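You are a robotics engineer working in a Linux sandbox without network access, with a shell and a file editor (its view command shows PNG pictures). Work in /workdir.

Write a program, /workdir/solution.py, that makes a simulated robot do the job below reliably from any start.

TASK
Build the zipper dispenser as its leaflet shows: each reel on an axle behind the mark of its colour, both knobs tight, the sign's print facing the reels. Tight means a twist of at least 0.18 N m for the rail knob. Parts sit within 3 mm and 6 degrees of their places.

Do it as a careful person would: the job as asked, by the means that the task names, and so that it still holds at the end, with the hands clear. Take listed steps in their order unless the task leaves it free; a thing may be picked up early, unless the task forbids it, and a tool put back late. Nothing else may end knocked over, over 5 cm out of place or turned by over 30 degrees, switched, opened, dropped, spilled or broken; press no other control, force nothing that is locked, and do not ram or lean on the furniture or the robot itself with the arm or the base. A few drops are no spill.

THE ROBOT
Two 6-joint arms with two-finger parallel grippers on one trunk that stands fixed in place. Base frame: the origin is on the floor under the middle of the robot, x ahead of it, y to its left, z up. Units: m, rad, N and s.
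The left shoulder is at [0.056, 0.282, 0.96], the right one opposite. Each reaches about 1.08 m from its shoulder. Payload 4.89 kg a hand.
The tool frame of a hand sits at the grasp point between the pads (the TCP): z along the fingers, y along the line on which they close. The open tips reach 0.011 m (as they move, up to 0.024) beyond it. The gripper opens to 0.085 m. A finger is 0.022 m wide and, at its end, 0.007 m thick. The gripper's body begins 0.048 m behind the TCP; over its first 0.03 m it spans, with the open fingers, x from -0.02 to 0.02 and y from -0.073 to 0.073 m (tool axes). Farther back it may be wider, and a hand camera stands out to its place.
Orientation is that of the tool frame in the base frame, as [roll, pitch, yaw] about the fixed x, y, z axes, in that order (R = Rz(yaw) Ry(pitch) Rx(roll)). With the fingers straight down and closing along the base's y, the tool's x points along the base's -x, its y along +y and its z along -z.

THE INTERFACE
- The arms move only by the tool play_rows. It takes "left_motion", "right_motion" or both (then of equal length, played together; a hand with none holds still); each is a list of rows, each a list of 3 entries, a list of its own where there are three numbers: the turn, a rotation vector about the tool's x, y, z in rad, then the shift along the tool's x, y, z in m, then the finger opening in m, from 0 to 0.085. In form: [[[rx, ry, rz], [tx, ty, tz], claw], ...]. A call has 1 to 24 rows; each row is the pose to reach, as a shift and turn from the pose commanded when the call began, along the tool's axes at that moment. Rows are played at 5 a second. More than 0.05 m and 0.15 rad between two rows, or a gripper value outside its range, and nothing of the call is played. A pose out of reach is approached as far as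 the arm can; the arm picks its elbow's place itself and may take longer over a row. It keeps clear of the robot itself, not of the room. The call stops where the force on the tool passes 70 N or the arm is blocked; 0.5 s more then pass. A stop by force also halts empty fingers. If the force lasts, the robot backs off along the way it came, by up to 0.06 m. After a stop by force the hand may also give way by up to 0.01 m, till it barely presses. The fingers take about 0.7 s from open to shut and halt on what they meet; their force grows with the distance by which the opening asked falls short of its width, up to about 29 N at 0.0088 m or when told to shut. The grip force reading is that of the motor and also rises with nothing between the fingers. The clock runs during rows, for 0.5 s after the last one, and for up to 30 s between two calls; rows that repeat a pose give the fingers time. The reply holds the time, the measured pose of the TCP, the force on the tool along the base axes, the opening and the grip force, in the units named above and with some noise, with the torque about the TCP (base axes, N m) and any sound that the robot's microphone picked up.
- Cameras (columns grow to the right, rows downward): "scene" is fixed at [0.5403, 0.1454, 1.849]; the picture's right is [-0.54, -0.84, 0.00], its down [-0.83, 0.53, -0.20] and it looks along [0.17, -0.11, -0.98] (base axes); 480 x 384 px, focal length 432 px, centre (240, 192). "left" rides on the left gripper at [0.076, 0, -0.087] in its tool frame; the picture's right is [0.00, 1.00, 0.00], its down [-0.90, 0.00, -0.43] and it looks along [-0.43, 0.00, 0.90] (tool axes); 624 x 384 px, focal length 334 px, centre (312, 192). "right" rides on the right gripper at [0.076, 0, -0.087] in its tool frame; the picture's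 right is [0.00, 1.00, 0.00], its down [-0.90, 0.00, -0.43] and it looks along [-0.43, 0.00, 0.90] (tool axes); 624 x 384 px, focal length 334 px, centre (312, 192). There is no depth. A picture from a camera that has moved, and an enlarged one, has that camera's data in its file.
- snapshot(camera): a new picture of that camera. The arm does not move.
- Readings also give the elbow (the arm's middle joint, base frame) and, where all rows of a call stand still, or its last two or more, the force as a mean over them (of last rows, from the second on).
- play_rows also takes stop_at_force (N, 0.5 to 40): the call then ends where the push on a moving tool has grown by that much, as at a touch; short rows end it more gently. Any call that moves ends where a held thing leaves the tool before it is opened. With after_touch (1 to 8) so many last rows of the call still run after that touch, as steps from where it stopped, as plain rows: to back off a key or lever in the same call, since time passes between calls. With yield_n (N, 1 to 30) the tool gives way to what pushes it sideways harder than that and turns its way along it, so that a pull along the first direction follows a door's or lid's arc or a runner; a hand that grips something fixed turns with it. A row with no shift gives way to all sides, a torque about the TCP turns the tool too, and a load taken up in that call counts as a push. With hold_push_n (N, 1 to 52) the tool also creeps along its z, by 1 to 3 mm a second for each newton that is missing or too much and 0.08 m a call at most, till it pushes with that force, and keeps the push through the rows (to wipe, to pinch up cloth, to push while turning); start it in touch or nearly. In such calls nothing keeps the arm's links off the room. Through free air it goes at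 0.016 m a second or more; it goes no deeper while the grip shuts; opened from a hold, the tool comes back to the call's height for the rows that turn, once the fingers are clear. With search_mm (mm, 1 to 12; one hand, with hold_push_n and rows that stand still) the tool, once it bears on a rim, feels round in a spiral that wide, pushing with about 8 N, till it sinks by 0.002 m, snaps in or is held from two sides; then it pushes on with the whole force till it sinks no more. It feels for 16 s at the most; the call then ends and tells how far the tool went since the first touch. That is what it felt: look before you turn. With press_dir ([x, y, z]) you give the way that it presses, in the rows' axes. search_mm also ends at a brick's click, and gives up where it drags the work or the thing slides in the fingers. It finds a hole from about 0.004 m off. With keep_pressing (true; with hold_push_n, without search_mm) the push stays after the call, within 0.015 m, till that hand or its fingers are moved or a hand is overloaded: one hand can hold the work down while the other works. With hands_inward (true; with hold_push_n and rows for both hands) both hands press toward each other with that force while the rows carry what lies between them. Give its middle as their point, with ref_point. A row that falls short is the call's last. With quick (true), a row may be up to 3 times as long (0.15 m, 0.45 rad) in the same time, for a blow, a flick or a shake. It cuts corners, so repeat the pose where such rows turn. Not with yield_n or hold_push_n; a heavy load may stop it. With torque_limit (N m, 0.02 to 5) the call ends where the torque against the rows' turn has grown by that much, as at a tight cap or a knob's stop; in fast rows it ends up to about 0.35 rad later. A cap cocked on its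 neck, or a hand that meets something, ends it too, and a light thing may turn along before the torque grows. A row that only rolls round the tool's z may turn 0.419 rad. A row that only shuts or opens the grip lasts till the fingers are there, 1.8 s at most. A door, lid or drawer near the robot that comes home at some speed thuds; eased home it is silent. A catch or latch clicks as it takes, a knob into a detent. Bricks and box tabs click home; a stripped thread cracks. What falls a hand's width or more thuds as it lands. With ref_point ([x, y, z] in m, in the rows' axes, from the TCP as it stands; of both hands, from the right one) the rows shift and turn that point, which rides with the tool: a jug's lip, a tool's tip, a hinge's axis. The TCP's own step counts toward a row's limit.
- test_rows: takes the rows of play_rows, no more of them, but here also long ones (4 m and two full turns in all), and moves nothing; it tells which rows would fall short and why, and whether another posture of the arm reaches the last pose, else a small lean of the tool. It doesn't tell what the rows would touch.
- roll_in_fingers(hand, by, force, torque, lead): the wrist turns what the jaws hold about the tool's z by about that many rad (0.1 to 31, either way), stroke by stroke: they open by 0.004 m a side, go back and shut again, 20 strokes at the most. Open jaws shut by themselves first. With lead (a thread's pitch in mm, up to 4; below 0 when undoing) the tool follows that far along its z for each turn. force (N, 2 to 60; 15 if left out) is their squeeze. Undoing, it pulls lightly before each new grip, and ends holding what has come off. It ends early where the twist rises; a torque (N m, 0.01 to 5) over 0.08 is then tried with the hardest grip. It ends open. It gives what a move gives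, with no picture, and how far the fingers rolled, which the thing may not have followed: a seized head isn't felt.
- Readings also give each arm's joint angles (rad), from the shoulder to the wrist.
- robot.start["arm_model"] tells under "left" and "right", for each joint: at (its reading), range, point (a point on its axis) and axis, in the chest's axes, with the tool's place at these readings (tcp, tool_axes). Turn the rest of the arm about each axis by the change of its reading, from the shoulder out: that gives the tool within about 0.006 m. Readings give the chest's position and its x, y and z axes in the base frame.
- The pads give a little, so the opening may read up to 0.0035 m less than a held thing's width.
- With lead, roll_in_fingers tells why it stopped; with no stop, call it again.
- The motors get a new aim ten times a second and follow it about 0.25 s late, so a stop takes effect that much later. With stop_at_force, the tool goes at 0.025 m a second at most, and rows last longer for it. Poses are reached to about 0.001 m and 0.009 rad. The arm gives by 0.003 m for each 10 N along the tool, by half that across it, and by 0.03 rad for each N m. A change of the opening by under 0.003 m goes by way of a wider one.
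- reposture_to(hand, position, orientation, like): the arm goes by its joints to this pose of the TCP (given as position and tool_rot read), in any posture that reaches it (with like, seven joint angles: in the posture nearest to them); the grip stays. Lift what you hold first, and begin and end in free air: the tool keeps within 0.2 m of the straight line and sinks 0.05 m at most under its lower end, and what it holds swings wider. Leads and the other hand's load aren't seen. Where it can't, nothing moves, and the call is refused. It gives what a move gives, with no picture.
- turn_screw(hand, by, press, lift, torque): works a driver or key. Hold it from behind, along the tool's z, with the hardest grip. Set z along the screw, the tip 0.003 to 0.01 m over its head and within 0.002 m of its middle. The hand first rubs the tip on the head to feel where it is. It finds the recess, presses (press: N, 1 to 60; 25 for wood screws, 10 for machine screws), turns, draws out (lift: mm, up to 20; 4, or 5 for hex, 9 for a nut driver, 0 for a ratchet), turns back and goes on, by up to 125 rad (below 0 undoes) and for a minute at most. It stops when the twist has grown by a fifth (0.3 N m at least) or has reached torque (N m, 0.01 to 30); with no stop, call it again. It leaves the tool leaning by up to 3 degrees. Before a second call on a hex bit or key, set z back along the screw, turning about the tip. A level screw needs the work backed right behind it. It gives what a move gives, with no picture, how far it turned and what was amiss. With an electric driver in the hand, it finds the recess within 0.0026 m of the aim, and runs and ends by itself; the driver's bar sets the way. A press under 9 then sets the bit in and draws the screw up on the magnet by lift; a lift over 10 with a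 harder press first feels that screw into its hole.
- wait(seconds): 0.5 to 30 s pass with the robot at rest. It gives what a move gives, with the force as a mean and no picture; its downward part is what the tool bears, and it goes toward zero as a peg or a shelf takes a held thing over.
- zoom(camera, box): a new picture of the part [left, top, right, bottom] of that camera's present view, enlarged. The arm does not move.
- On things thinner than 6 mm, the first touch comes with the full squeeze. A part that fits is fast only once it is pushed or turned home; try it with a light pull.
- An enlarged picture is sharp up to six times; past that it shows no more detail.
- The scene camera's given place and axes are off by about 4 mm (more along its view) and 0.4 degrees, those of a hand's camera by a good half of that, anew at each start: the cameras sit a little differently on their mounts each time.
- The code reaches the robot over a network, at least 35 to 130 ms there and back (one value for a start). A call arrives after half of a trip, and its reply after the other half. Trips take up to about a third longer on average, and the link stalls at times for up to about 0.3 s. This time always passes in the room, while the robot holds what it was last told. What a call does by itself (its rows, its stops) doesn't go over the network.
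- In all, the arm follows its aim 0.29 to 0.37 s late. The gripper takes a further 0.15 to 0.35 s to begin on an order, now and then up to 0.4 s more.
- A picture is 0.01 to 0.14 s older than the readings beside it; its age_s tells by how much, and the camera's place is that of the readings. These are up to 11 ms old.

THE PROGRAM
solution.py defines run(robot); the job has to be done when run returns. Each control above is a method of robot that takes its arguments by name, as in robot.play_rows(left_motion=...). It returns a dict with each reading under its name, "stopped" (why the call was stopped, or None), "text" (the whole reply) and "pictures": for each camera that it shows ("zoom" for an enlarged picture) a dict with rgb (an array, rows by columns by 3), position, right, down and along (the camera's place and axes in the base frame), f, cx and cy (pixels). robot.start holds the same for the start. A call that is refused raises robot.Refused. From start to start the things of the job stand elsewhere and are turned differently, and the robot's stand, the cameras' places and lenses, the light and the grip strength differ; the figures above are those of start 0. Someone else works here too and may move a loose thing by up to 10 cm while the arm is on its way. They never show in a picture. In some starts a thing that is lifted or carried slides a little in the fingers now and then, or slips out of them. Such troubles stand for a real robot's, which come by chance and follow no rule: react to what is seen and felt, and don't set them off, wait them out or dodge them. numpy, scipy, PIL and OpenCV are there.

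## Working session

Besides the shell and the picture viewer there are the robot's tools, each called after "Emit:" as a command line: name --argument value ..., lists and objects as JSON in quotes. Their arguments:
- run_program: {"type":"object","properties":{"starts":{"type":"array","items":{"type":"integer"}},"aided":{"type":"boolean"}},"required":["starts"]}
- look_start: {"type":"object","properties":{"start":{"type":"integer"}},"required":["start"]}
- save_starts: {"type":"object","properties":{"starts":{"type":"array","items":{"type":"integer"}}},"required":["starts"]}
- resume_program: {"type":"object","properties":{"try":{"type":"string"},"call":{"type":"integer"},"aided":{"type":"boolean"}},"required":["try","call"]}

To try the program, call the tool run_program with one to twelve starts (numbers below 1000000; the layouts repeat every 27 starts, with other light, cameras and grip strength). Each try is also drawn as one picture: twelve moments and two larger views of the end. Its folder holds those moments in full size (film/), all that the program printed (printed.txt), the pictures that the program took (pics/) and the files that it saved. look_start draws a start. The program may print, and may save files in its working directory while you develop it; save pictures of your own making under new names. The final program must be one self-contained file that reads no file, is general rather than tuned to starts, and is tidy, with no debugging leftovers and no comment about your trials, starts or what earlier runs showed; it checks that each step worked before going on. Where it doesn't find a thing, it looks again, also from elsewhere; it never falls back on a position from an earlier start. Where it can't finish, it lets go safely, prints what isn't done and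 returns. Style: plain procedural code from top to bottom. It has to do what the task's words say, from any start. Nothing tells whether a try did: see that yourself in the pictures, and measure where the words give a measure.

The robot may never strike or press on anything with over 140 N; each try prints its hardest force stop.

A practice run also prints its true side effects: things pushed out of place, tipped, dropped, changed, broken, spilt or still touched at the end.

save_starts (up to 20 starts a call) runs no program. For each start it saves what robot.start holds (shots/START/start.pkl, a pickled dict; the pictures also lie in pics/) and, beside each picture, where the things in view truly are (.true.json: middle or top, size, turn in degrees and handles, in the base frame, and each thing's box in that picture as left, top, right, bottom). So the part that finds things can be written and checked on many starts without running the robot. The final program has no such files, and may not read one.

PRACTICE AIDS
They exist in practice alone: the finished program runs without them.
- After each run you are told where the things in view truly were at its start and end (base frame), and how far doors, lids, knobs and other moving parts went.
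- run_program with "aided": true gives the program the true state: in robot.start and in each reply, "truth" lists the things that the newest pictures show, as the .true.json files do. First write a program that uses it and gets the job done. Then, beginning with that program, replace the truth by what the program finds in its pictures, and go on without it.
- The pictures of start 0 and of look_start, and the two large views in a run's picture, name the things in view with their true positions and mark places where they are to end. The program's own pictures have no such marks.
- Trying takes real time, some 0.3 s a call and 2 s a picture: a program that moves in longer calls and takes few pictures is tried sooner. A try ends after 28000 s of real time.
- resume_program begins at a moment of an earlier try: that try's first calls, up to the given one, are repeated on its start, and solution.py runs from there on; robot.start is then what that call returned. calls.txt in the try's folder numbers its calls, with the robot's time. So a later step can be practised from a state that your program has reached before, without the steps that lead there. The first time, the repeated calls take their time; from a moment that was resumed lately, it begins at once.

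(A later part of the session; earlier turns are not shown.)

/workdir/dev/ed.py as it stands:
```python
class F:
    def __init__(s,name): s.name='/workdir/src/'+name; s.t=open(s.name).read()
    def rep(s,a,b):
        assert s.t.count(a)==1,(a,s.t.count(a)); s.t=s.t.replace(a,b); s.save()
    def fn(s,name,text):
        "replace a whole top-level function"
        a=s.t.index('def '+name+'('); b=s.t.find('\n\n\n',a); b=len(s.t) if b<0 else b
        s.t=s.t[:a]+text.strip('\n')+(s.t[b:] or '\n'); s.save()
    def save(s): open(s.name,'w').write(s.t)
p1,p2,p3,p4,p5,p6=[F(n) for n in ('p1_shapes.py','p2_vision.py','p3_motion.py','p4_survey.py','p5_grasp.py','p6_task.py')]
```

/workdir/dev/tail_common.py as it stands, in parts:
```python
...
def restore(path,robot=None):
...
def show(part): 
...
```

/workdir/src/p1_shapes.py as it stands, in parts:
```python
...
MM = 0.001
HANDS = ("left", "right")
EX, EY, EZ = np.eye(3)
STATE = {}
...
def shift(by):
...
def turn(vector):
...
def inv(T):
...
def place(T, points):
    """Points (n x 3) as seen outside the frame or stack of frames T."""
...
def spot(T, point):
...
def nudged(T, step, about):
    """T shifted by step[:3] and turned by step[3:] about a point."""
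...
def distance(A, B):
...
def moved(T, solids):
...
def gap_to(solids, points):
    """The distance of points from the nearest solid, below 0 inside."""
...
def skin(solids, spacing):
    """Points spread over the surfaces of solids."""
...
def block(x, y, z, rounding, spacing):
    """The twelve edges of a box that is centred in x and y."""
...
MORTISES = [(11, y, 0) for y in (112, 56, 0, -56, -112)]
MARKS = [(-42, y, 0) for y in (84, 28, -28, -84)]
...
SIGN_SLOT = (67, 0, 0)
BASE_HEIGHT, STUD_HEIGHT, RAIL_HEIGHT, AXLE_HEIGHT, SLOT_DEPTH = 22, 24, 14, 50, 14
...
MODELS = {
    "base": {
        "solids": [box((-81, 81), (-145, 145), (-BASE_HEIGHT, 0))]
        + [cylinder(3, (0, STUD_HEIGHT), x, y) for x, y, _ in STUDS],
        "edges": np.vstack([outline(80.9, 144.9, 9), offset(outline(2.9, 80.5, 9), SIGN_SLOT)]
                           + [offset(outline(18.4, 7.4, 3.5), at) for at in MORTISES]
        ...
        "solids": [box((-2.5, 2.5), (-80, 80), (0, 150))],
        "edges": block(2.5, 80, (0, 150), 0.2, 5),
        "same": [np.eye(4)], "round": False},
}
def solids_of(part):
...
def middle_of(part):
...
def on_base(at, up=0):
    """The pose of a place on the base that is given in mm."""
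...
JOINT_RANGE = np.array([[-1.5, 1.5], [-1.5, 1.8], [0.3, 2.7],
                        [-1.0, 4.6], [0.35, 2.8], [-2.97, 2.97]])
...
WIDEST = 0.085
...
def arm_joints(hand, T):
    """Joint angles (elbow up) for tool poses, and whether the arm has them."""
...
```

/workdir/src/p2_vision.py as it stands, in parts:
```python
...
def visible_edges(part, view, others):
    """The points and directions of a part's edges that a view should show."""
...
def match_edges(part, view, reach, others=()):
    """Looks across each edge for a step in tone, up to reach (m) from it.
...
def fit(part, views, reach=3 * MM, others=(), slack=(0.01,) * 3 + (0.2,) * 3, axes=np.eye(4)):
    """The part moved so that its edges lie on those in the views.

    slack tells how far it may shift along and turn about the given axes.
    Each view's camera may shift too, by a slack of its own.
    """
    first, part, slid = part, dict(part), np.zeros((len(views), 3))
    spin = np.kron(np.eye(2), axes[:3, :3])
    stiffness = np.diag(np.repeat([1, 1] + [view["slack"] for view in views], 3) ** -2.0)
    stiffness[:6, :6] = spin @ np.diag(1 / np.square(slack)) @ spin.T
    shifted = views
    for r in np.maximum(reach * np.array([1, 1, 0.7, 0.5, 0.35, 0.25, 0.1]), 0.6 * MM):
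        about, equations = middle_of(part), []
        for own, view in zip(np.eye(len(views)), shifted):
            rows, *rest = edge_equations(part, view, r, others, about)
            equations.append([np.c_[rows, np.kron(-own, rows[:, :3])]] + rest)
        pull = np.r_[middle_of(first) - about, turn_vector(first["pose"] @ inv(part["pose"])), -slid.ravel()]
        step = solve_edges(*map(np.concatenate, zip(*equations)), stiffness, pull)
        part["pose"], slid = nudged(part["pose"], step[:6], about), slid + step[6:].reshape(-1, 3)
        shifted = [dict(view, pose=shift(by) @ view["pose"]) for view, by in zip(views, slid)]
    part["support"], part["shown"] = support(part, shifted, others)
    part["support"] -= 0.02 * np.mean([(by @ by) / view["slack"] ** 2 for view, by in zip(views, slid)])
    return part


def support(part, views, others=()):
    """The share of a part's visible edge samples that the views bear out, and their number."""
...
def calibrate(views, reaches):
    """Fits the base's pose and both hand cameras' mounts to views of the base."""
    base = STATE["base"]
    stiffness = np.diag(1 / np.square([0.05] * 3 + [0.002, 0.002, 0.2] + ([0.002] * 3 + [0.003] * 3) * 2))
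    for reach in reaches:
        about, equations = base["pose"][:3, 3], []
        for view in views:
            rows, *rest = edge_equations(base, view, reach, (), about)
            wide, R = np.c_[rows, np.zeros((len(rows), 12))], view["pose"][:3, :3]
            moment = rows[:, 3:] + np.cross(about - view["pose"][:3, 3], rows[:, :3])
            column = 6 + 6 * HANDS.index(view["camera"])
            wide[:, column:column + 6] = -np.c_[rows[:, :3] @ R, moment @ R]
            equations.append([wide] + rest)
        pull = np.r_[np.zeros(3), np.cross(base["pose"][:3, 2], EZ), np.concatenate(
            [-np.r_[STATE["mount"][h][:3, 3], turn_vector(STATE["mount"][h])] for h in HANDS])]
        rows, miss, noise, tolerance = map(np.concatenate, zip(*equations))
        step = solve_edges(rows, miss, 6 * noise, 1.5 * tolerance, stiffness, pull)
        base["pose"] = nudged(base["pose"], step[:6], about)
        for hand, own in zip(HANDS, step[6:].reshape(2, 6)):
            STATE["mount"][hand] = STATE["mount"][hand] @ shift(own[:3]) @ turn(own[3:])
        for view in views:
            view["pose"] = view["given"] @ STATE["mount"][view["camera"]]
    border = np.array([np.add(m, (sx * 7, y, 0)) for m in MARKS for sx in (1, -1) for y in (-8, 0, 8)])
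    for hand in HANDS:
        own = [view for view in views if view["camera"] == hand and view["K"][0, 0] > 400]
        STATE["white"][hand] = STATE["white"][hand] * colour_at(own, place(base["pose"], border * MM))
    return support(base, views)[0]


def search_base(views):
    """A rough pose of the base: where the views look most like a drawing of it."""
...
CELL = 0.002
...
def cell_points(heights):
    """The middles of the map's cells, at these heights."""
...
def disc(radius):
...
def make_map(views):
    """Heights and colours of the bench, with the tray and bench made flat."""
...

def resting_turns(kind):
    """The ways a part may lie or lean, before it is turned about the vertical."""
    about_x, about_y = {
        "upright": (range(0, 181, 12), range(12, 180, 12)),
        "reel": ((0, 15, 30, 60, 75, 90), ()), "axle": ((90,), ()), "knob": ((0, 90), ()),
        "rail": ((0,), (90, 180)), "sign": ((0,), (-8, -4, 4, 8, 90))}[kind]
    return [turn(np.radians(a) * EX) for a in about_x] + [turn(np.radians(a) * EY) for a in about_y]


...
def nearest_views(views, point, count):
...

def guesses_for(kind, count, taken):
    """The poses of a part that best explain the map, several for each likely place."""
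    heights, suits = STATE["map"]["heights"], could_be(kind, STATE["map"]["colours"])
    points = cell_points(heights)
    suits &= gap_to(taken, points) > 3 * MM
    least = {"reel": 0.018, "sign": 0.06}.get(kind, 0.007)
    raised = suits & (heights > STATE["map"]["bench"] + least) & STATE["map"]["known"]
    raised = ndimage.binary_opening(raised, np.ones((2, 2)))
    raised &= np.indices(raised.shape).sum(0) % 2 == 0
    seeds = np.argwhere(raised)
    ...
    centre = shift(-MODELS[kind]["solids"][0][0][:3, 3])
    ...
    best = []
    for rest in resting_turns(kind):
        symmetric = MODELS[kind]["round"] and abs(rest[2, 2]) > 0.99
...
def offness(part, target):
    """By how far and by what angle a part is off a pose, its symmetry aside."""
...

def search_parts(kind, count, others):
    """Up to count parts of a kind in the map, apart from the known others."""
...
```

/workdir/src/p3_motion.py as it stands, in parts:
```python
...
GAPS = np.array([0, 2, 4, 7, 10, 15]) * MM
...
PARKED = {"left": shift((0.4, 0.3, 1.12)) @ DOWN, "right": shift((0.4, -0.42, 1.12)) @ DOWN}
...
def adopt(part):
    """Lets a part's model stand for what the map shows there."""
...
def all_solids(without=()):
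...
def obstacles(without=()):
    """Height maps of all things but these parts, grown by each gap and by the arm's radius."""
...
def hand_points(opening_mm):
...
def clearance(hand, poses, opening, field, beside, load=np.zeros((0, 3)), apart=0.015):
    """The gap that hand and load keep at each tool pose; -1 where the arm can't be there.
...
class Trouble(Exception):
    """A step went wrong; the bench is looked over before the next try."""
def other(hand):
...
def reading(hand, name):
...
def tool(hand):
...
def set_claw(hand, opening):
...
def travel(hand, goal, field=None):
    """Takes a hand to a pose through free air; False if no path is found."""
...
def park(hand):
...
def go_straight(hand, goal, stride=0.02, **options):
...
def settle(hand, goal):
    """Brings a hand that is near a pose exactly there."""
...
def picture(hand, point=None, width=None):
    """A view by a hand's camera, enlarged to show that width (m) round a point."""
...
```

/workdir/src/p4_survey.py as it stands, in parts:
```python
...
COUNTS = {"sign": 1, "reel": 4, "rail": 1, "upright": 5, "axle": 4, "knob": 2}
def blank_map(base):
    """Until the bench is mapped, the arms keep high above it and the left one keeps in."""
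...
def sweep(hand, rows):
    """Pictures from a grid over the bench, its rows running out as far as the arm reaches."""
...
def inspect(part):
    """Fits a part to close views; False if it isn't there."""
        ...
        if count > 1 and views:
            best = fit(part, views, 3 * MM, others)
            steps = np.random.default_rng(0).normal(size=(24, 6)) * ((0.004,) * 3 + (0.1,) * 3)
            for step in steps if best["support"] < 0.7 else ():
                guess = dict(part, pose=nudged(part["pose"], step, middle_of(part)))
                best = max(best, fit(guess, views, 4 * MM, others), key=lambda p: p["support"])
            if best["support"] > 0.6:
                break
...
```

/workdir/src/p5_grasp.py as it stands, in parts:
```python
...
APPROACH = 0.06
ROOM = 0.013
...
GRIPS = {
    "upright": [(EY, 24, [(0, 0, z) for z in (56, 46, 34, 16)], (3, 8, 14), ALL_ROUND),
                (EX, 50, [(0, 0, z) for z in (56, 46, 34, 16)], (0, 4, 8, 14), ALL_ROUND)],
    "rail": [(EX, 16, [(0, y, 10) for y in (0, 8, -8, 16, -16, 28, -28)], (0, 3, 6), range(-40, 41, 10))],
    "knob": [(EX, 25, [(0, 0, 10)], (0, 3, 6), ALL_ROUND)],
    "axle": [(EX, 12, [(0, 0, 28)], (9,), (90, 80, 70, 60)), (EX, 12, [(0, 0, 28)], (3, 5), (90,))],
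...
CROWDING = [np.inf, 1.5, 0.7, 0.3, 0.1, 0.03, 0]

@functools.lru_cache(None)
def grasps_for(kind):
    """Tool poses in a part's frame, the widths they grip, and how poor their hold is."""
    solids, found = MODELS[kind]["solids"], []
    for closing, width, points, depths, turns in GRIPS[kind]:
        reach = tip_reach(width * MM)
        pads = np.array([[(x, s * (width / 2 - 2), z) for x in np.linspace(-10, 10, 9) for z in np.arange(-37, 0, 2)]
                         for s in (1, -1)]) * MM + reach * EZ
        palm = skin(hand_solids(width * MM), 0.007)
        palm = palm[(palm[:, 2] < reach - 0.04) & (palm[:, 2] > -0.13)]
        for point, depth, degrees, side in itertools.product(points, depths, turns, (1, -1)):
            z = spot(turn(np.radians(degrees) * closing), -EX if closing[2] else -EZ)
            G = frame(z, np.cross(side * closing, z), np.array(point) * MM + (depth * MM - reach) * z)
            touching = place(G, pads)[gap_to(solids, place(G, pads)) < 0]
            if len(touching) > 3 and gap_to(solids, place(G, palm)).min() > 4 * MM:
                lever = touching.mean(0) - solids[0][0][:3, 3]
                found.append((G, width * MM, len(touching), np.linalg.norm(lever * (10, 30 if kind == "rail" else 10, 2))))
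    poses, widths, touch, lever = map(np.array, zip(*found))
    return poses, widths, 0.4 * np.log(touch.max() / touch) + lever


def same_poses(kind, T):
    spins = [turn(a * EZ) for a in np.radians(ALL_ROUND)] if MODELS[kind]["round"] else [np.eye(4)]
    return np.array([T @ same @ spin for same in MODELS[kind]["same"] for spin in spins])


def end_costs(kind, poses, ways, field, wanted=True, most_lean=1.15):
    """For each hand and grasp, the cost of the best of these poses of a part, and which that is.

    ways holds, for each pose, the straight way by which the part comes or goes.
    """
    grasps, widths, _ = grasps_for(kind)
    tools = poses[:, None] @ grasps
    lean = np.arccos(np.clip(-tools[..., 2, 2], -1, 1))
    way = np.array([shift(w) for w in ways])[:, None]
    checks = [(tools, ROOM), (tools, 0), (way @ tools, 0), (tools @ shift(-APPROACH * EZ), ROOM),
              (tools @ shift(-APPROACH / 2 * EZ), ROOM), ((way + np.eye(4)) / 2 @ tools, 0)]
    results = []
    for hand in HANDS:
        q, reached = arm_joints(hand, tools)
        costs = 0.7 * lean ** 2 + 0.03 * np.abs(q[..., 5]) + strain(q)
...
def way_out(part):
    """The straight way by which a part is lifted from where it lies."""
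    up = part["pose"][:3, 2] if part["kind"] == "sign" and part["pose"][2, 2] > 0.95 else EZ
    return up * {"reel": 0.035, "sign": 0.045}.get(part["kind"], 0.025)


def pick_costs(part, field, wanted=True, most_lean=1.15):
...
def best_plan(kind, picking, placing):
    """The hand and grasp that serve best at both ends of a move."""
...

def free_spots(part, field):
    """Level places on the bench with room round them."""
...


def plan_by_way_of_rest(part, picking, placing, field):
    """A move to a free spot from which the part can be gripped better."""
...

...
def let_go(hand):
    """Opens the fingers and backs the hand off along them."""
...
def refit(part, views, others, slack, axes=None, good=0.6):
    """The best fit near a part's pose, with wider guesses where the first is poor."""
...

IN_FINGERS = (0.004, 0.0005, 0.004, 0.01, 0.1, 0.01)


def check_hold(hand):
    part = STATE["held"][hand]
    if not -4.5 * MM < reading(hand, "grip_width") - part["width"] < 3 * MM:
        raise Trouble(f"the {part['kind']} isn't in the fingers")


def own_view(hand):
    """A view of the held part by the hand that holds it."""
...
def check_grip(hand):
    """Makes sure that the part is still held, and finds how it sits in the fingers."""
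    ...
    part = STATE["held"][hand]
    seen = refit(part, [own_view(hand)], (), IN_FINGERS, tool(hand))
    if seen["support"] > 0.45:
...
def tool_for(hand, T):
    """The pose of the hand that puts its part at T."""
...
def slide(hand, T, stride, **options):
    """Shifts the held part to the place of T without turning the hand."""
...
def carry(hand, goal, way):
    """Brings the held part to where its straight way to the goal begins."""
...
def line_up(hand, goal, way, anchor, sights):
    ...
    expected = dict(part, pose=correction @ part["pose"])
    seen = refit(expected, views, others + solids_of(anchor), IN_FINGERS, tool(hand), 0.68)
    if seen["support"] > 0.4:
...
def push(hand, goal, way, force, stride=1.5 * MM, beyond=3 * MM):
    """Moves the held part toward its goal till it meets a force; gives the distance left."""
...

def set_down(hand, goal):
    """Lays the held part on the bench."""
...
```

View /tmp/a.png

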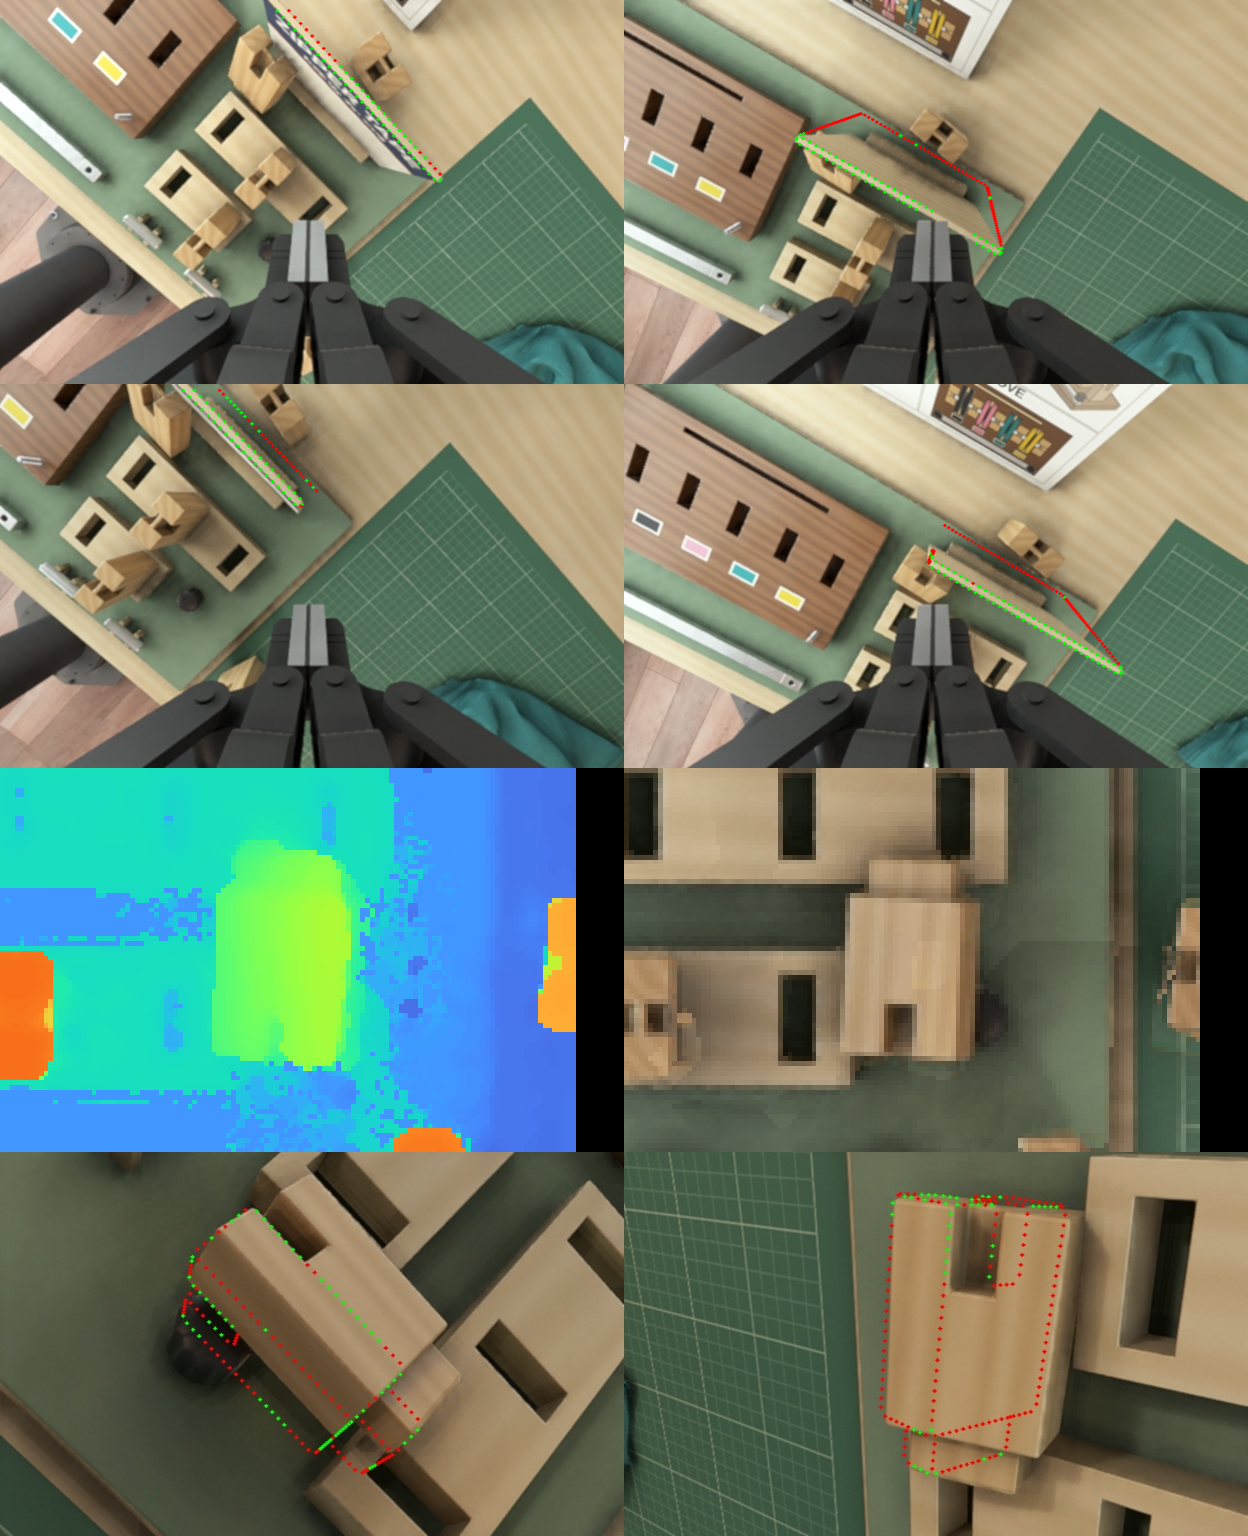

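```bash
cd /workdir && cat > /tmp/e.py <<'EOF'
exec(open('/workdir/dev/ed.py').read())
p2.fn('support','''
def matching_edges(part, view, others):
    """Which of a part's visible edge samples a view bears out."""
    _, miss, _, pixel, found = match_edges(part, view, 1.2 * MM, others)
    return found & (np.abs(miss) < np.hypot(0.7 * pixel, 0.35 * MM))


def improve(part, views, others, good, tries):
    """Betters a poor fit by swinging it about edges that match and sliding it along them."""
    chance, corners = np.random.default_rng(0), skin(MODELS[part["kind"]]["solids"], 1.0)
    for count in range(tries):
        view = views[count % len(views)]
        lines = np.hstack(visible_edges(part, view, others))[matching_edges(part, view, others)]
        if part["support"] < good and len(lines):
            point, along = chance.choice(lines).reshape(2, 3)
            radius = np.linalg.norm(np.cross(place(part["pose"], corners) - point, along), axis=1).max()
            step = np.outer(chance.normal(size=2) * (0.005, 0.015 / radius), along).ravel()
            tried = fit(dict(part, pose=nudged(part["pose"], step, point)), views, 4 * MM, others)
            part = max(part, tried, key=lambda p: p["support"])
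    return part
''')
p2.rep('''    part["support"], part["shown"] = support(part, shifted, others)
    part["support"] -= 0.02 * np.mean([(by @ by) / view["slack"] ** 2 for view, by in zip(views, slid)])
    return part
''','''    matching = np.concatenate([matching_edges(part, view, others) for view in shifted])
    strain = np.mean([(by @ by) / view["slack"] ** 2 for view, by in zip(views, slid)])
    return dict(part, shown=len(matching), support=matching.sum() / (len(matching) + 10) - 0.02 * strain)
''')
p2.rep('''    Each view's camera may shift too, by a slack of its own.
''','''    Each view's camera may shift too, by a slack of its own.  The result's
    support is the share of the shown edge samples that the views bear out.
''')
p2.rep("return support(base, views)[0]","return np.concatenate([matching_edges(base, view, ()) for view in views]).mean()")
p2.fn('resting_turns','''
def resting_turns(kind, odd):
    """The usual or the odd ways a part may lie, before it is turned about the vertical."""
    tilts, rolls = {
        "upright": (range(0, 181, 12), (0, 90)), "reel": ((0, 90), (0,)), "axle": ((90,), (0,)),
        "knob": ((0, 90), (0,)), "rail": ((0,), (0,)), "sign": ((0,), (0,))}[kind]
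    if odd:
        tilts, rolls = {
            "upright": (range(15, 166, 15), (18, 36, 54, 72, 108, 126, 144, 162)),
            "rail": ((90, 180), (90,)), "sign": ((-90, -70, -30, 30, 70, 90), (90,))}.get(kind, (range(15, 166, 15), (0,)))
    return [turn(np.radians(tilt) * EX) @ turn(np.radians(roll) * EZ)
            for tilt, roll in itertools.product(tilts, rolls) if tilt or not roll]
''')
p2.rep("def guesses_for(kind, count, taken):","def guesses_for(kind, count, taken, odd):")
p2.rep("for rest in resting_turns(kind):","for rest in resting_turns(kind, odd):")
p2.fn('search_parts','''
def search_parts(kind, count, others, odd):
    """Up to count parts of a kind in the map, apart from the known others."""
    taken = [solid for part in others for solid in solids_of(part)]
    fitted = []
    for guess in guesses_for(kind, count, taken, odd):
        guess["views"] = nearest_views(STATE["map"]["views"], middle_of(guess), 8)
        if guess["views"]:
            fitted.append(fit(guess, guess["views"], 4 * MM, taken, (0.004,) * 3 + (0.1,) * 3))
    found = []
    for part in sorted(fitted, key=lambda p: -p["support"] - 0.3 * p["likeness"]):
        inside = place(part["pose"], 0.8 * skin(MODELS[kind]["solids"], 0.01))
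        if len(found) < count and all((gap_to(solids_of(rival), inside) < 2 * MM).mean() < 0.08
                                      for rival in found + list(others)):
            found.append(improve(part, part["views"], taken, 0.6, 30) if part["likeness"] > 0.6 else part)
    return found
''')
EOF
python3 /tmp/e.py; cat > /tmp/t.py <<'EOF'
exec(open('/workdir/dev/vt.py').read())
for s in (9,0,1):
  restore(glob.glob(f'runs/014_start{s}/ck_*_survey.pkl')[0])
  t=time.time()
  for p in search_parts('sign',3,[STATE['base']],False): print(show(p),p['likeness'])
  print(time.time()-t)
restore('runs/014_start5/ck_167_survey.pkl')
for odd in (False,True):
  t=time.time()
  for p in search_parts('upright',3,STATE['parts'],odd): print(show(p),p['likeness'],p['pose'][:3,2]*100)
  print(time.time()-t)
p=[p for p in STATE['doubtful'] if p['kind']=='upright'][0]
t=time.time();print(show(improve(p,p['views'],all_solids(),0.6,60)),time.time()-t)
EOF
python3 /tmp/t.py
```

```text
sign [ 897.  -196.9  827.3] tilt 6.0 yaw -0.1 sup 0.69 0.9992055296897888
3.3214287757873535
sign [ 893.4 -197.5  827.2] tilt 3.4 yaw -0.1 sup 0.75 0.9227050675286187
2.936612367630005
sign [ 936.6 -295.9  828.8] tilt 8.2 yaw 0.3 sup 0.61 0.9800535395410327
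sign [ 936.6 -296.6  829. ] tilt 8.2 yaw 0.3 sup 0.62 0.9059608488612705
sign [ 943.4 -297.4  827.8] tilt 3.3 yaw -0.1 sup 0.62 0.8858749984370338
4.562835931777954
upright [ 803.3 -152.9  756.9] tilt 94.5 yaw -174.4 sup 0.35 0.5672139485677083 [-10.1  99.2  -7.9]
upright [ 721.9 -164.5  756.3] tilt 92.2 yaw 89.9 sup 0.34 0.49395184914271034 [99.9  0.  -3.8]
upright [ 725.5 -246.8  777.6] tilt 106.9 yaw 177.1 sup 0.29 0.607860803604126 [  6.6  95.5 -29. ]
10.396959066390991
upright [ 744.8 -244.8  778.5] tilt 92.8 yaw -93.7 sup 0.84 0.6844181729687585 [-99.8   5.   -4.8]
upright [ 790.1 -165.   755.6] tilt 93.9 yaw 89.9 sup 0.32 0.3305688957373301 [99.8 -0.  -6.7]
upright [ 707.6 -164.4  757.4] tilt 96.4 yaw 89.7 sup 0.31 0.33475329478581745 [ 99.4   0.4 -11.2]
15.349496126174927
upright [ 745.4 -257.   768.7] tilt 95.6 yaw -81.5 sup 0.47 4.497761487960815
```

```bash
cd /workdir && cat > /tmp/e.py <<'EOF'
exec(open('/workdir/dev/ed.py').read())
p1.rep('''        "edges": block(2.5, 80, (0, 150), 0.2, 5),
''','''        "edges": np.array([row for row in block(2.5, 80, (0, 150), 0.2, 4)
                           if row[2] > 1 * MM or abs(row[1]) > 62 * MM]),
''')
p4.fn('survey','''
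def check_dispenser(views):
    """Finds the base again; gives it with those of the placed parts that still sit on it."""
    base, placed = STATE["base"], STATE["placed"]
    for count in range(2):
        guess = dict(base, pose=search_base(views)[1]) if count else base
        near = nearest_views(views, guess["pose"][:3, 3], 8)
        on_top = [solid for part in placed.values()
                  for solid in moved(guess["pose"] @ part["seat"], MODELS[part["kind"]]["solids"])]
        seen = refit(guess, near, on_top, (0.005, 0.005, 0.0005, 0.001, 0.001, 0.03))
        if seen["support"] > 0.45:
            break
    else:
        raise Trouble("the base is not to be seen")
    base["pose"] = seen["pose"]
    for part in placed.values():
        part["pose"] = base["pose"] @ part["seat"]
    for step, part in list(placed.items()):
        others = [solid for rest in [base, *placed.values()] if rest is not part for solid in solids_of(rest)]
        if not sits_at(part, part["pose"], nearest_views(views, middle_of(part), 8), others, 4 * MM, 0.3):
            del placed[step]
    return [base, *placed.values()]


def find_loose_parts():
    """Looks in the map for the parts that aren't placed, lying in the usual ways or else oddly."""
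    STATE["doubtful"] = []
    for odd, (kind, count) in itertools.product((False, True), COUNTS.items()):
        count -= sum(part["kind"] == kind or kind == "axle" and part.get("has axle", 0) for part in STATE["parts"])
        found = search_parts(kind, count + 2, STATE["parts"], odd) if count > 0 else []
        for rank, part in enumerate(found):
            refuted = any(k == kind and np.linalg.norm(at - middle_of(part)) < 0.01 for k, at in STATE["refuted"])
            if rank < count and part["support"] > 0.5 and not refuted:
                adopt(part)
            else:
                STATE["doubtful"].append(part)
    STATE["doubtful"].sort(key=lambda part: -part["support"] - 0.3 * part["likeness"])


def survey():
    """Maps the bench and finds the parts."""
    first = "views" not in STATE["map"] and not STATE["placed"]
    blank_map(STATE["base"]["pose"][:3, 3])
    for hand in HANDS:
        set_claw(hand, 0)
    rows = np.arange(-0.54, 0.46, 0.09) + STATE["chance"].uniform(-0.02, 0.02)
    views = sweep("right", rows[:7]) + sweep("left", rows[6:])
    if first:
        calibrate(views + STATE["base views"], np.array([1.5, 1, 1, 1]) * MM)
    dispenser = [STATE["base"]] if first else check_dispenser(views)
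    STATE["map"] = make_map(views)
    for part in dispenser:
        adopt(part)
    find_loose_parts()
''')
p4.rep('''            best = fit(part, views, 3 * MM, others)
            steps = np.random.default_rng(0).normal(size=(24, 6)) * ((0.004,) * 3 + (0.1,) * 3)
            for step in steps if best["support"] < 0.7 else ():
                guess = dict(part, pose=nudged(part["pose"], step, middle_of(part)))
                best = max(best, fit(guess, views, 4 * MM, others), key=lambda p: p["support"])
''','''            best = improve(refit(part, views, others, (0.004,) * 3 + (0.1,) * 3, good=0.7), views, others, 0.7, 40)
''')
EOF
python3 /tmp/e.py; cat > /tmp/t.py <<'EOF'
exec(open('/workdir/dev/vt.py').read())
for s in (9,0,1):
  restore(glob.glob(f'runs/014_start{s}/ck_*_survey.pkl')[0])
  t=time.time()
  for p in search_parts('sign',3,[STATE['base']],False): print(show(p),p['likeness'])
  print(time.time()-t)
print({k:len(grasps_for(k)[0]) for k in GRIPS})
for s in (0,1,8):
  restore(glob.glob(f'runs/014_start{s}/ck_*_survey.pkl')[0])
  p=[p for p in STATE['parts'] if p['kind']=='sign'][0]
  STATE['parts']=[q for q in STATE['parts'] if q['kind']!='upright' and q is not p]
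  p=search_parts('sign',3,[STATE['base']],False)[0]
  for m in MORTISES: adopt({'kind':'upright','pose':on_base(m)})
  for m in MARKS: adopt({'kind':'reel','pose':on_base((MORTISES[0][0], m[1], 0), AXLE_HEIGHT) @ turn(np.pi / 2 * EX)})
  f=obstacles([p])
  goal, way = on_base(SIGN_SLOT, -SLOT_DEPTH), (SLOT_DEPTH + 6) * MM * EZ
  for tilt in (0,0.05,-0.05):
    q=dict(p,pose=p['pose']@turn(tilt*EY))
    pk=pick_costs(q,f,most_lean=1.6);pl=end_costs('sign',goal[None],[way],f,most_lean=1.6)
    plan=best_plan('sign',pk,pl)
    print(s,show(q),np.isfinite(pk[0]).sum(1),np.isfinite(pl[0]).sum(1),plan['cost'],plan['hand'],inv(plan['grip'])[:3,3]*1000,inv(plan['grip'])[:3,2]*100,inv(plan['grip'])[:3,0]*100,arm_joints(plan['hand'],plan['from']@inv(plan['grip']))[0])
EOF
python3 /tmp/t.py
```

```text
sign [ 897.  -196.9  827.4] tilt 6.0 yaw -0.1 sup 0.79 0.9992055296897888
4.629993677139282
sign [ 893.4 -197.6  827.3] tilt 3.5 yaw -0.1 sup 0.80 0.999505341053009
2.6117048263549805
sign [ 943.4 -297.4  827.7] tilt 3.2 yaw -0.1 sup 0.71 0.9800535395410327
2.555001974105835
{'upright': 822, 'rail': 378, 'knob': 144, 'axle': 12, 'reel': 4, 'sign': 196}
0 sign [ 893.4 -197.6  827.3] tilt 3.5 yaw -0.1 sup 0.80 [ 2 82] [90 26] 1.2081851373127381 right [ -0.  -27.5 148. ] [  0.   50.  -86.6] [  0.  -86.6 -50. ] [-0.1  1.   0.7  1.7  1.1 -1.7]
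0 sign [ 897.2 -197.6  827. ] tilt 6.3 yaw -0.1 sup 0.80 [ 0 36] [90 26] 1.490667551838317 right [ -0.  -27.5 148. ] [  0.   50.  -86.6] [  0.  -86.6 -50. ] [-0.1  1.1  0.6  1.5  1.1 -1.6]
0 sign [ 889.7 -197.6  827.4] tilt 0.6 yaw -0.1 sup 0.80 [  4 128] [90 26] 1.2055911443361653 right [ -0.  -27.5 148. ] [  0.   50.  -86.6] [  0.  -86.6 -50. ] [-0.1  0.9  0.9  1.8  1.1 -1.7]
1 sign [ 943.4 -297.4  827.7] tilt 3.2 yaw -0.1 sup 0.71 [0 0] [ 8 16] inf left [  0.  -52.5 148. ] [ -0.  -50.  -86.6] [  0.   86.6 -50. ] [ 0.5  1.4  0.   1.7  1.1 -1. ]
1 sign [ 947.1 -297.4  827.4] tilt 6.1 yaw -0.1 sup 0.71 [0 0] [ 8 16] inf left [  0.  -52.5 148. ] [ -0.  -50.  -86.6] [  0.   86.6 -50. ] [ 0.5  1.4  0.   1.6  1.1 -1. ]
1 sign [ 939.7 -297.4  827.8] tilt 0.4 yaw -0.1 sup 0.71 [ 0 44] [ 8 16] 1.9265027852511065 right [ -0.   -7.5 148. ] [  0.   50.  -86.6] [ 0.  86.6 50. ] [-0.2  1.1  0.5  1.5  1.1  1.4]
8 sign [ 893.1 -197.7  829.6] tilt 2.9 yaw 0.0 sup 0.73 [ 4 92] [90 26] 1.2048939662816904 right [ -0.  -27.5 148. ] [  0.   50.  -86.6] [  0.  -86.6 -50. ] [-0.1  1.   0.8  1.7  1.1 -1.7]
8 sign [ 896.8 -197.7  829.4] tilt 5.8 yaw 0.0 sup 0.73 [ 0 40] [90 26] 1.447229368727323 right [ -0.  -27.5 148. ] [  0.   50.  -86.6] [  0.  -86.6 -50. ] [-0.1  1.1  0.6  1.5  1.1 -1.7]
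8 sign [ 889.4 -197.7  829.7] tilt 0.1 yaw 0.0 sup 0.73 [  6 134] [90 26] 1.2033284136586189 right [ -0.  -27.5 148. ] [  0.   50.  -86.6] [  0.  -86.6 -50. ] [-0.1  0.9  0.9  1.8  1.1 -1.7]
```

```bash
cd /workdir && cat > /tmp/e.py <<'EOF'
exec(open('/workdir/dev/ed.py').read())
p4.rep('''        count -= sum(part["kind"] == kind or kind == "axle" and part.get("has axle", 0) for part in STATE["parts"])
''','''        count -= sum(part["kind"] == kind for part in STATE["parts"])
        count -= sum(part["kind"] == "reel" and kind == "axle" for part in STATE["placed"].values())
''')
p4.rep('''    first = "views" not in STATE["map"] and not STATE["placed"]
''','''    first = "doubtful" not in STATE
''')
p5.fn('end_costs','''
@functools.lru_cache(None)
def skews_for(kind):
    """Small turns of the hand off square, for tight spots, and their costs for each grasp."""
    angles = np.radians(list(itertools.product((0, 7, -7, 14, -14), (0, 5, -5), (0, 8, -8, 16, -16))))
    skews = np.array([nudged(np.eye(4), np.r_[0, 0, 0, a], 0.015 * EZ) for a in angles])
    costs = []
    for G, width, _ in zip(*grasps_for(kind)):
        fingers = hand_points(round((width + ROOM) / MM))
        gaps = gap_to(MODELS[kind]["solids"], place(G @ skews, fingers[fingers[:, 2] > -0.05]))
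        costs.append(np.where(gaps.min(1) > 2.5 * MM, np.linalg.norm(angles * (7, 0, 5), axis=1), np.inf))
    return skews, np.transpose(costs)


def tool_costs(hand, tools, widths, ways, field, wanted=True, most_lean=1.15):
    """The cost of gripping or letting go at tool poses; infinite where there is no room.

    ways holds the straight ways by which the part comes or goes.
    """
    q, reached = arm_joints(hand, tools)
    lean = np.arccos(np.clip(-tools[..., 2, 2], -1, 1))
    reached &= (lean < most_lean) & wanted & (np.abs(q[..., 5]) < JOINT_RANGE[5, 1] - 0.15)
    gaps, back = np.where(reached, GAPS[-1], -1.0), -APPROACH * tools[..., :3, 2]
    for by, extra in ((0 * back, ROOM), (0 * back, 0), (ways, 0), (back, ROOM), (back / 2, ROOM), (ways / 2, 0)):
        for width in np.unique(widths):
            live = (gaps >= 0) & (widths == width)
            poses = tools[live]
            poses[:, :3, 3] += np.broadcast_to(by, back.shape)[live]
            gaps[live] = np.minimum(gaps[live], clearance(
                hand, poses, min(width + extra, WIDEST), field, [PARKED[other(hand)]]))
    crowding = np.take(CROWDING, np.searchsorted(GAPS, gaps, "right"))
    return 0.7 * lean ** 2 + 0.03 * np.abs(q[..., 5]) + strain(q) + crowding


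def end_costs(kind, poses, ways, field, wanted=True, most_lean=1.15, askew=False):
    """For each hand and grasp: the least cost over these poses of a part, and the pose that has it."""
    grasps, widths, _ = grasps_for(kind)
    skews, extra = skews_for(kind) if askew else (np.eye(4)[None], 0.0)
    tools = poses[:, None, None] @ grasps @ skews[:, None]
    results = []
    for hand in HANDS:
        costs = extra + tool_costs(hand, tools, widths, np.reshape(ways, (-1, 1, 1, 3)), field,
                                   wanted & np.isfinite(extra), most_lean)
        costs, each = costs.reshape(-1, len(grasps)), np.arange(len(grasps))
        results.append((costs.min(0), tools.reshape(-1, len(grasps), 4, 4)[costs.argmin(0), each] @ inv(grasps)))
    return tuple(map(np.array, zip(*results)))
''')
p5.rep('''{"reel": 0.035, "sign": 0.045}''','''{"reel": 0.035, "sign": 0.03}''')
p5.fn('pick_costs','''
def pick_costs(part, field, **options):
    return end_costs(part["kind"], same_poses(part["kind"], part["pose"]), way_out(part), field, **options)
''')
p5.fn('free_spots','''
def free_spots(field, least_room):
    """Level places on the bench with room round them."""
    chart = STATE["map"]
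    ground = np.maximum(chart["heights"], field[0])
    rough = (cv2.dilate(ground, disc(0.006)) - cv2.erode(ground, disc(0.006)) > 4 * MM)
    rough |= (ground > chart["tray"] + 3 * MM) | ~ndimage.binary_closing(chart["known"], disc(0.006))
    room = ndimage.distance_transform_edt(~rough) * CELL
    points = cell_points(cv2.blur(chart["heights"], (9, 9)))
    worth = np.minimum(room, 0.07) - 0.1 * np.linalg.norm(points - STATE["base"]["pose"][:3, 3] + 0.08 * EX, axis=-1)
    worth[room < least_room] = -np.inf
    spots = []
    while len(spots) < 4 and np.isfinite(worth.max()):
        spots.append(points[np.unravel_index(worth.argmax(), worth.shape)])
        worth[np.linalg.norm(points - spots[-1], axis=-1) < 0.1] = -np.inf
    return spots


def resting_poses(kind, field):
    """Poses in which a part can be left on the bench, each with a cost."""
    standing, flat, on_side = np.eye(4), turn(np.pi / 2 * EX), turn(np.pi / 2 * EY)
    rests = {"upright": (standing, flat, on_side), "axle": (flat,), "knob": (standing, flat)}.get(kind, ())
    found = []
    for cost, rest in enumerate(rests):
        corners = skin(moved(rest, MODELS[kind]["solids"]), 0.004)
        rest = shift(-np.r_[corners[:, :2].mean(0), corners[:, 2].min()]) @ rest
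        for at in free_spots(field, np.ptp(corners[:, :2], axis=0).max() / 2 + 4 * MM):
            found += [(shift(at) @ turn(np.radians(yaw) * EZ) @ rest, 0.3 * cost) for yaw in range(0, 360, 30)]
    return found
''')
p5.fn('plan_by_way_of_rest','''
def plan_by_way_of_rest(kind, picking, placing, field):
    """A move to a free spot from which the part can be gripped better."""
    own, wanted = grasps_for(kind)[2], False
    for costs in (picking[0].min(0) + own, placing[0].min(0) + own):
        wanted |= np.isfinite(costs) & (costs <= np.sort(costs)[:50][-1])
    best = {"cost": np.inf}
    for T, cost in resting_poses(kind, field):
        resting = pick_costs({"kind": kind, "pose": T}, field, wanted=wanted)
        plan = best_plan(kind, picking, resting)
        plan["cost"] += min(best_plan(kind, resting, placing)["cost"], 6 + 5 * cost) + cost + 1.5
        best = min(best, plan, key=lambda p: p["cost"])
    return dict(best, rest=True)


def plan_move(part, goals, ways, most_lean):
    """How a part is best gripped, and whether it goes to a goal at once or is first set down."""
    kind, field, plans = part["kind"], obstacles([part]), []
    placing = end_costs(kind, goals, ways, field, most_lean=most_lean)
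    for askew in (False,) if MODELS[kind]["round"] else (False, True):
        if all(plan["cost"] > 4.5 for plan in plans):
            picking = pick_costs(part, field, most_lean=max(most_lean, 1.15), askew=askew)
            plans.append(best_plan(kind, picking, placing))
            if plans[-1]["cost"] > 3.5 and np.isfinite(picking[0]).any():
                plans.append(plan_by_way_of_rest(kind, picking, placing, field))
    return min(plans, key=lambda plan: plan["cost"])
''')
p5.rep('''IN_FINGERS = (0.004, 0.0005, 0.004, 0.01, 0.1, 0.01)


def check_hold(hand):
    part = STATE["held"][hand]
    if not -4.5 * MM < reading(hand, "grip_width") - part["width"] < 3 * MM:
        raise Trouble(f"the {part['kind']} isn't in the fingers")
''','''def sits_at(part, goal, views, others, most, least_support=0.45):
    """Whether the views show a part no further than most from its goal."""
    seen = refit(dict(part, pose=goal), views, others, (0.003,) * 3 + (0.02,) * 3, goal)
    away, turned = offness(seen, goal)
    return seen["support"] > least_support and away < most and turned < 0.07


def excess_width(hand):
    return float(reading(hand, "grip_width")) - STATE["held"][hand]["width"]


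def play_in_fingers(hand):
    """How far a held part may have shifted and turned; more where it sits askew between the pads."""
    askew = np.clip(excess_width(hand) / 0.004 - 0.25, 0, 1)
    return np.array([0.004, 0.0005, 0.004, 0.01, 0.1, 0.01]) + askew * np.array([0, 0.002, 0, 0.08, 0, 0.08])


def check_hold(hand):
    if not -4.2 * MM < excess_width(hand) < 9 * MM:
        raise Trouble(f"the {STATE['held'][hand]['kind']} isn't in the fingers")
''')
p5.rep('''seen = refit(part, [own_view(hand)], (), IN_FINGERS, tool(hand))''','''seen = refit(part, [own_view(hand)], (), play_in_fingers(hand), tool(hand))''')
p5.rep('''others + solids_of(anchor), IN_FINGERS, tool(hand), 0.68)''','''others + solids_of(anchor), play_in_fingers(hand), tool(hand), 0.68)''')
p5.fn('pick_up','''
def take_hold(part, plan):
    """Closes a hand on a part, after a last look at where that lies."""
    hand, grasp = plan["hand"], plan["from"] @ inv(plan["grip"])
    park(other(hand))
    set_claw(hand, plan["width"] + ROOM)
    if not travel(hand, grasp @ shift(-APPROACH * EZ)):
        raise Trouble(f"there is no way to the {part['kind']}")
    view = picture(hand, spot(grasp, 0.015 * EZ), 0.4 if part["kind"] in ("rail", "sign") else 0.16)
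    seen = refit(part, [dict(view, slack=0.1 * MM)], all_solids([part]), (0.001,) * 3 + (0.01,) * 3)
    if seen["shown"] > 30 and seen["support"] < 0.35:
        raise Trouble(f"the {part['kind']} has been moved")
    change = seen["pose"] @ inv(part["pose"]) if seen["shown"] > 30 else np.eye(4)
    grasp, lying = change @ grasp, change @ part["pose"]
    settle(hand, grasp @ shift(-APPROACH * EZ))
    go_straight(hand, grasp, 0.005, stop_at_force=5)
    if distance(tool(hand), grasp) > 4 * MM:
        go_straight(hand, grasp @ shift(-APPROACH * EZ))
        raise Trouble(f"the fingers met something at the {part['kind']}")
    excess = set_claw(hand, 0) - plan["width"]
    # Fingers that come askew either turn the part square or hold it as it lies.
    part.update(pose=lying if excess > 2 * MM else change @ plan["from"], home=lying, width=plan["width"])
    part["grip"], STATE["held"][hand] = inv(tool(hand)) @ part["pose"], part
    if not -4.2 * MM < excess < 9 * MM:
        let_go(hand)
        raise Trouble(f"the fingers missed the {part['kind']}")


def pick_up(part, plan):
    hand, way = plan["hand"], way_out(part)
    take_hold(part, plan)
    if go_straight(hand, shift(way) @ STATE["aim"][hand], 0.005, stop_at_force=20):
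        slide(hand, part["home"], 0.004, stop_at_force=4)
        let_go(hand)
        raise Trouble(f"the {part['kind']} didn't come up")
    check_grip(hand)
''')
p5.fn('set_down','''
def set_down(hand, goal, way=0.008 * EZ):
    """Lowers the held part till it rests, and lets go."""
    carry(hand, goal, way)
    push(hand, goal, way, 2.5, 1 * MM, 6 * MM)
    let_go(hand)


def put_aside(hand):
    """Leaves the held part on a free spot or where it came from."""
    part = STATE["held"][hand]
    field, way = obstacles([part]), way_out(dict(part, pose=part["home"]))
    choices = resting_poses(part["kind"], field)
    choices += [(T, 2 * (part["kind"] == "upright") - 1) for T in same_poses(part["kind"], part["home"])]
    goals, costs = map(np.array, zip(*choices))
    costs = costs + tool_costs(hand, tool_for(hand, goals), part["width"], way, field, most_lean=1.6)
    if np.isinf(costs.min()):
        raise Trouble(f"there is no place for the {part['kind']}")
    set_down(hand, goals[costs.argmin()], way)


def clear_hands():
    """Sets down what a hand still holds, and parks both arms."""
    for hand in list(STATE["held"]):
        try:
            check_hold(hand)
            put_aside(hand)
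        except Trouble:
            if reading(hand, "grip_width") > 1.5 * MM:
                drop = spot(tool(hand), 0.025 * EZ)[2] - STATE["map"]["bench"]
                go_straight(hand, shift(-drop * EZ) @ STATE["aim"][hand], 0.004, stop_at_force=3)
            let_go(hand)
    for hand in sorted(HANDS, key=lambda hand: -tool(hand)[2, 3]):
        park(hand)
''')
p5.fn('choose','''
def candidates(kind, goals, ways):
    """The loose parts of a kind, each seen from close by: the easiest first, the doubtful last."""
    def effort(part):
        field = obstacles([part])
        return best_plan(kind, pick_costs(part, field), end_costs(kind, goals, ways, field))["cost"]

    loose = loose_parts(kind)
    for part in sorted(loose, key=effort) if len(loose) > 1 else loose:
        if not inspect(part):
            raise Trouble(f"the {kind} isn't where it was")
        yield part
    yield from confirmed_doubts(kind)
''')
p5.fn('fetch','''
def fetch(parts, goals, ways, most_lean=1.15):
    """Picks up one of these parts so that it can go to one of the goals; gives the hand and that goal."""
    for part in parts:
        for _ in range(4):
            plan = plan_move(part, goals, ways, most_lean)
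            if np.isinf(plan["cost"]):
                break
            pick_up(part, plan)
            if not plan.get("rest"):
                return plan["hand"], plan["to"]
            set_down(plan["hand"], plan["to"])
            if not inspect(part):
                raise Trouble(f"the {part['kind']} didn't stay where it was laid")
    raise Trouble("no such part is to be seen where it can be gripped")
''')
p4.t+='''

def loose_parts(kind):
    return [part for part in STATE["parts"] if part["kind"] == kind and "seat" not in part]


def confirmed_doubts(kind):
    """Looks closely at the likeliest doubtful finds of a kind, and gives those that are real."""
    for part in [part for part in STATE["doubtful"] if part["kind"] == kind][:3]:
        STATE["doubtful"] = [rest for rest in STATE["doubtful"] if rest is not part]
        if gap_to(all_solids(), middle_of(part)) > 0 and inspect(part):
            adopt(part)
            yield part
'''
p4.save()
EOF
python3 /tmp/e.py; sed -n '/^def fit_reel/,$p' src/p6_task.py | head -5
```

```text
def fit_reel(mark):
    seat = on_base((MORTISES[0][0], mark[1], 0), AXLE_HEIGHT) @ turn(np.pi / 2 * EX)
    goals, way = same_poses("reel", seat), 0.028 * EZ
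    reel = reel_for(mark)
    if not inspect(reel):
```

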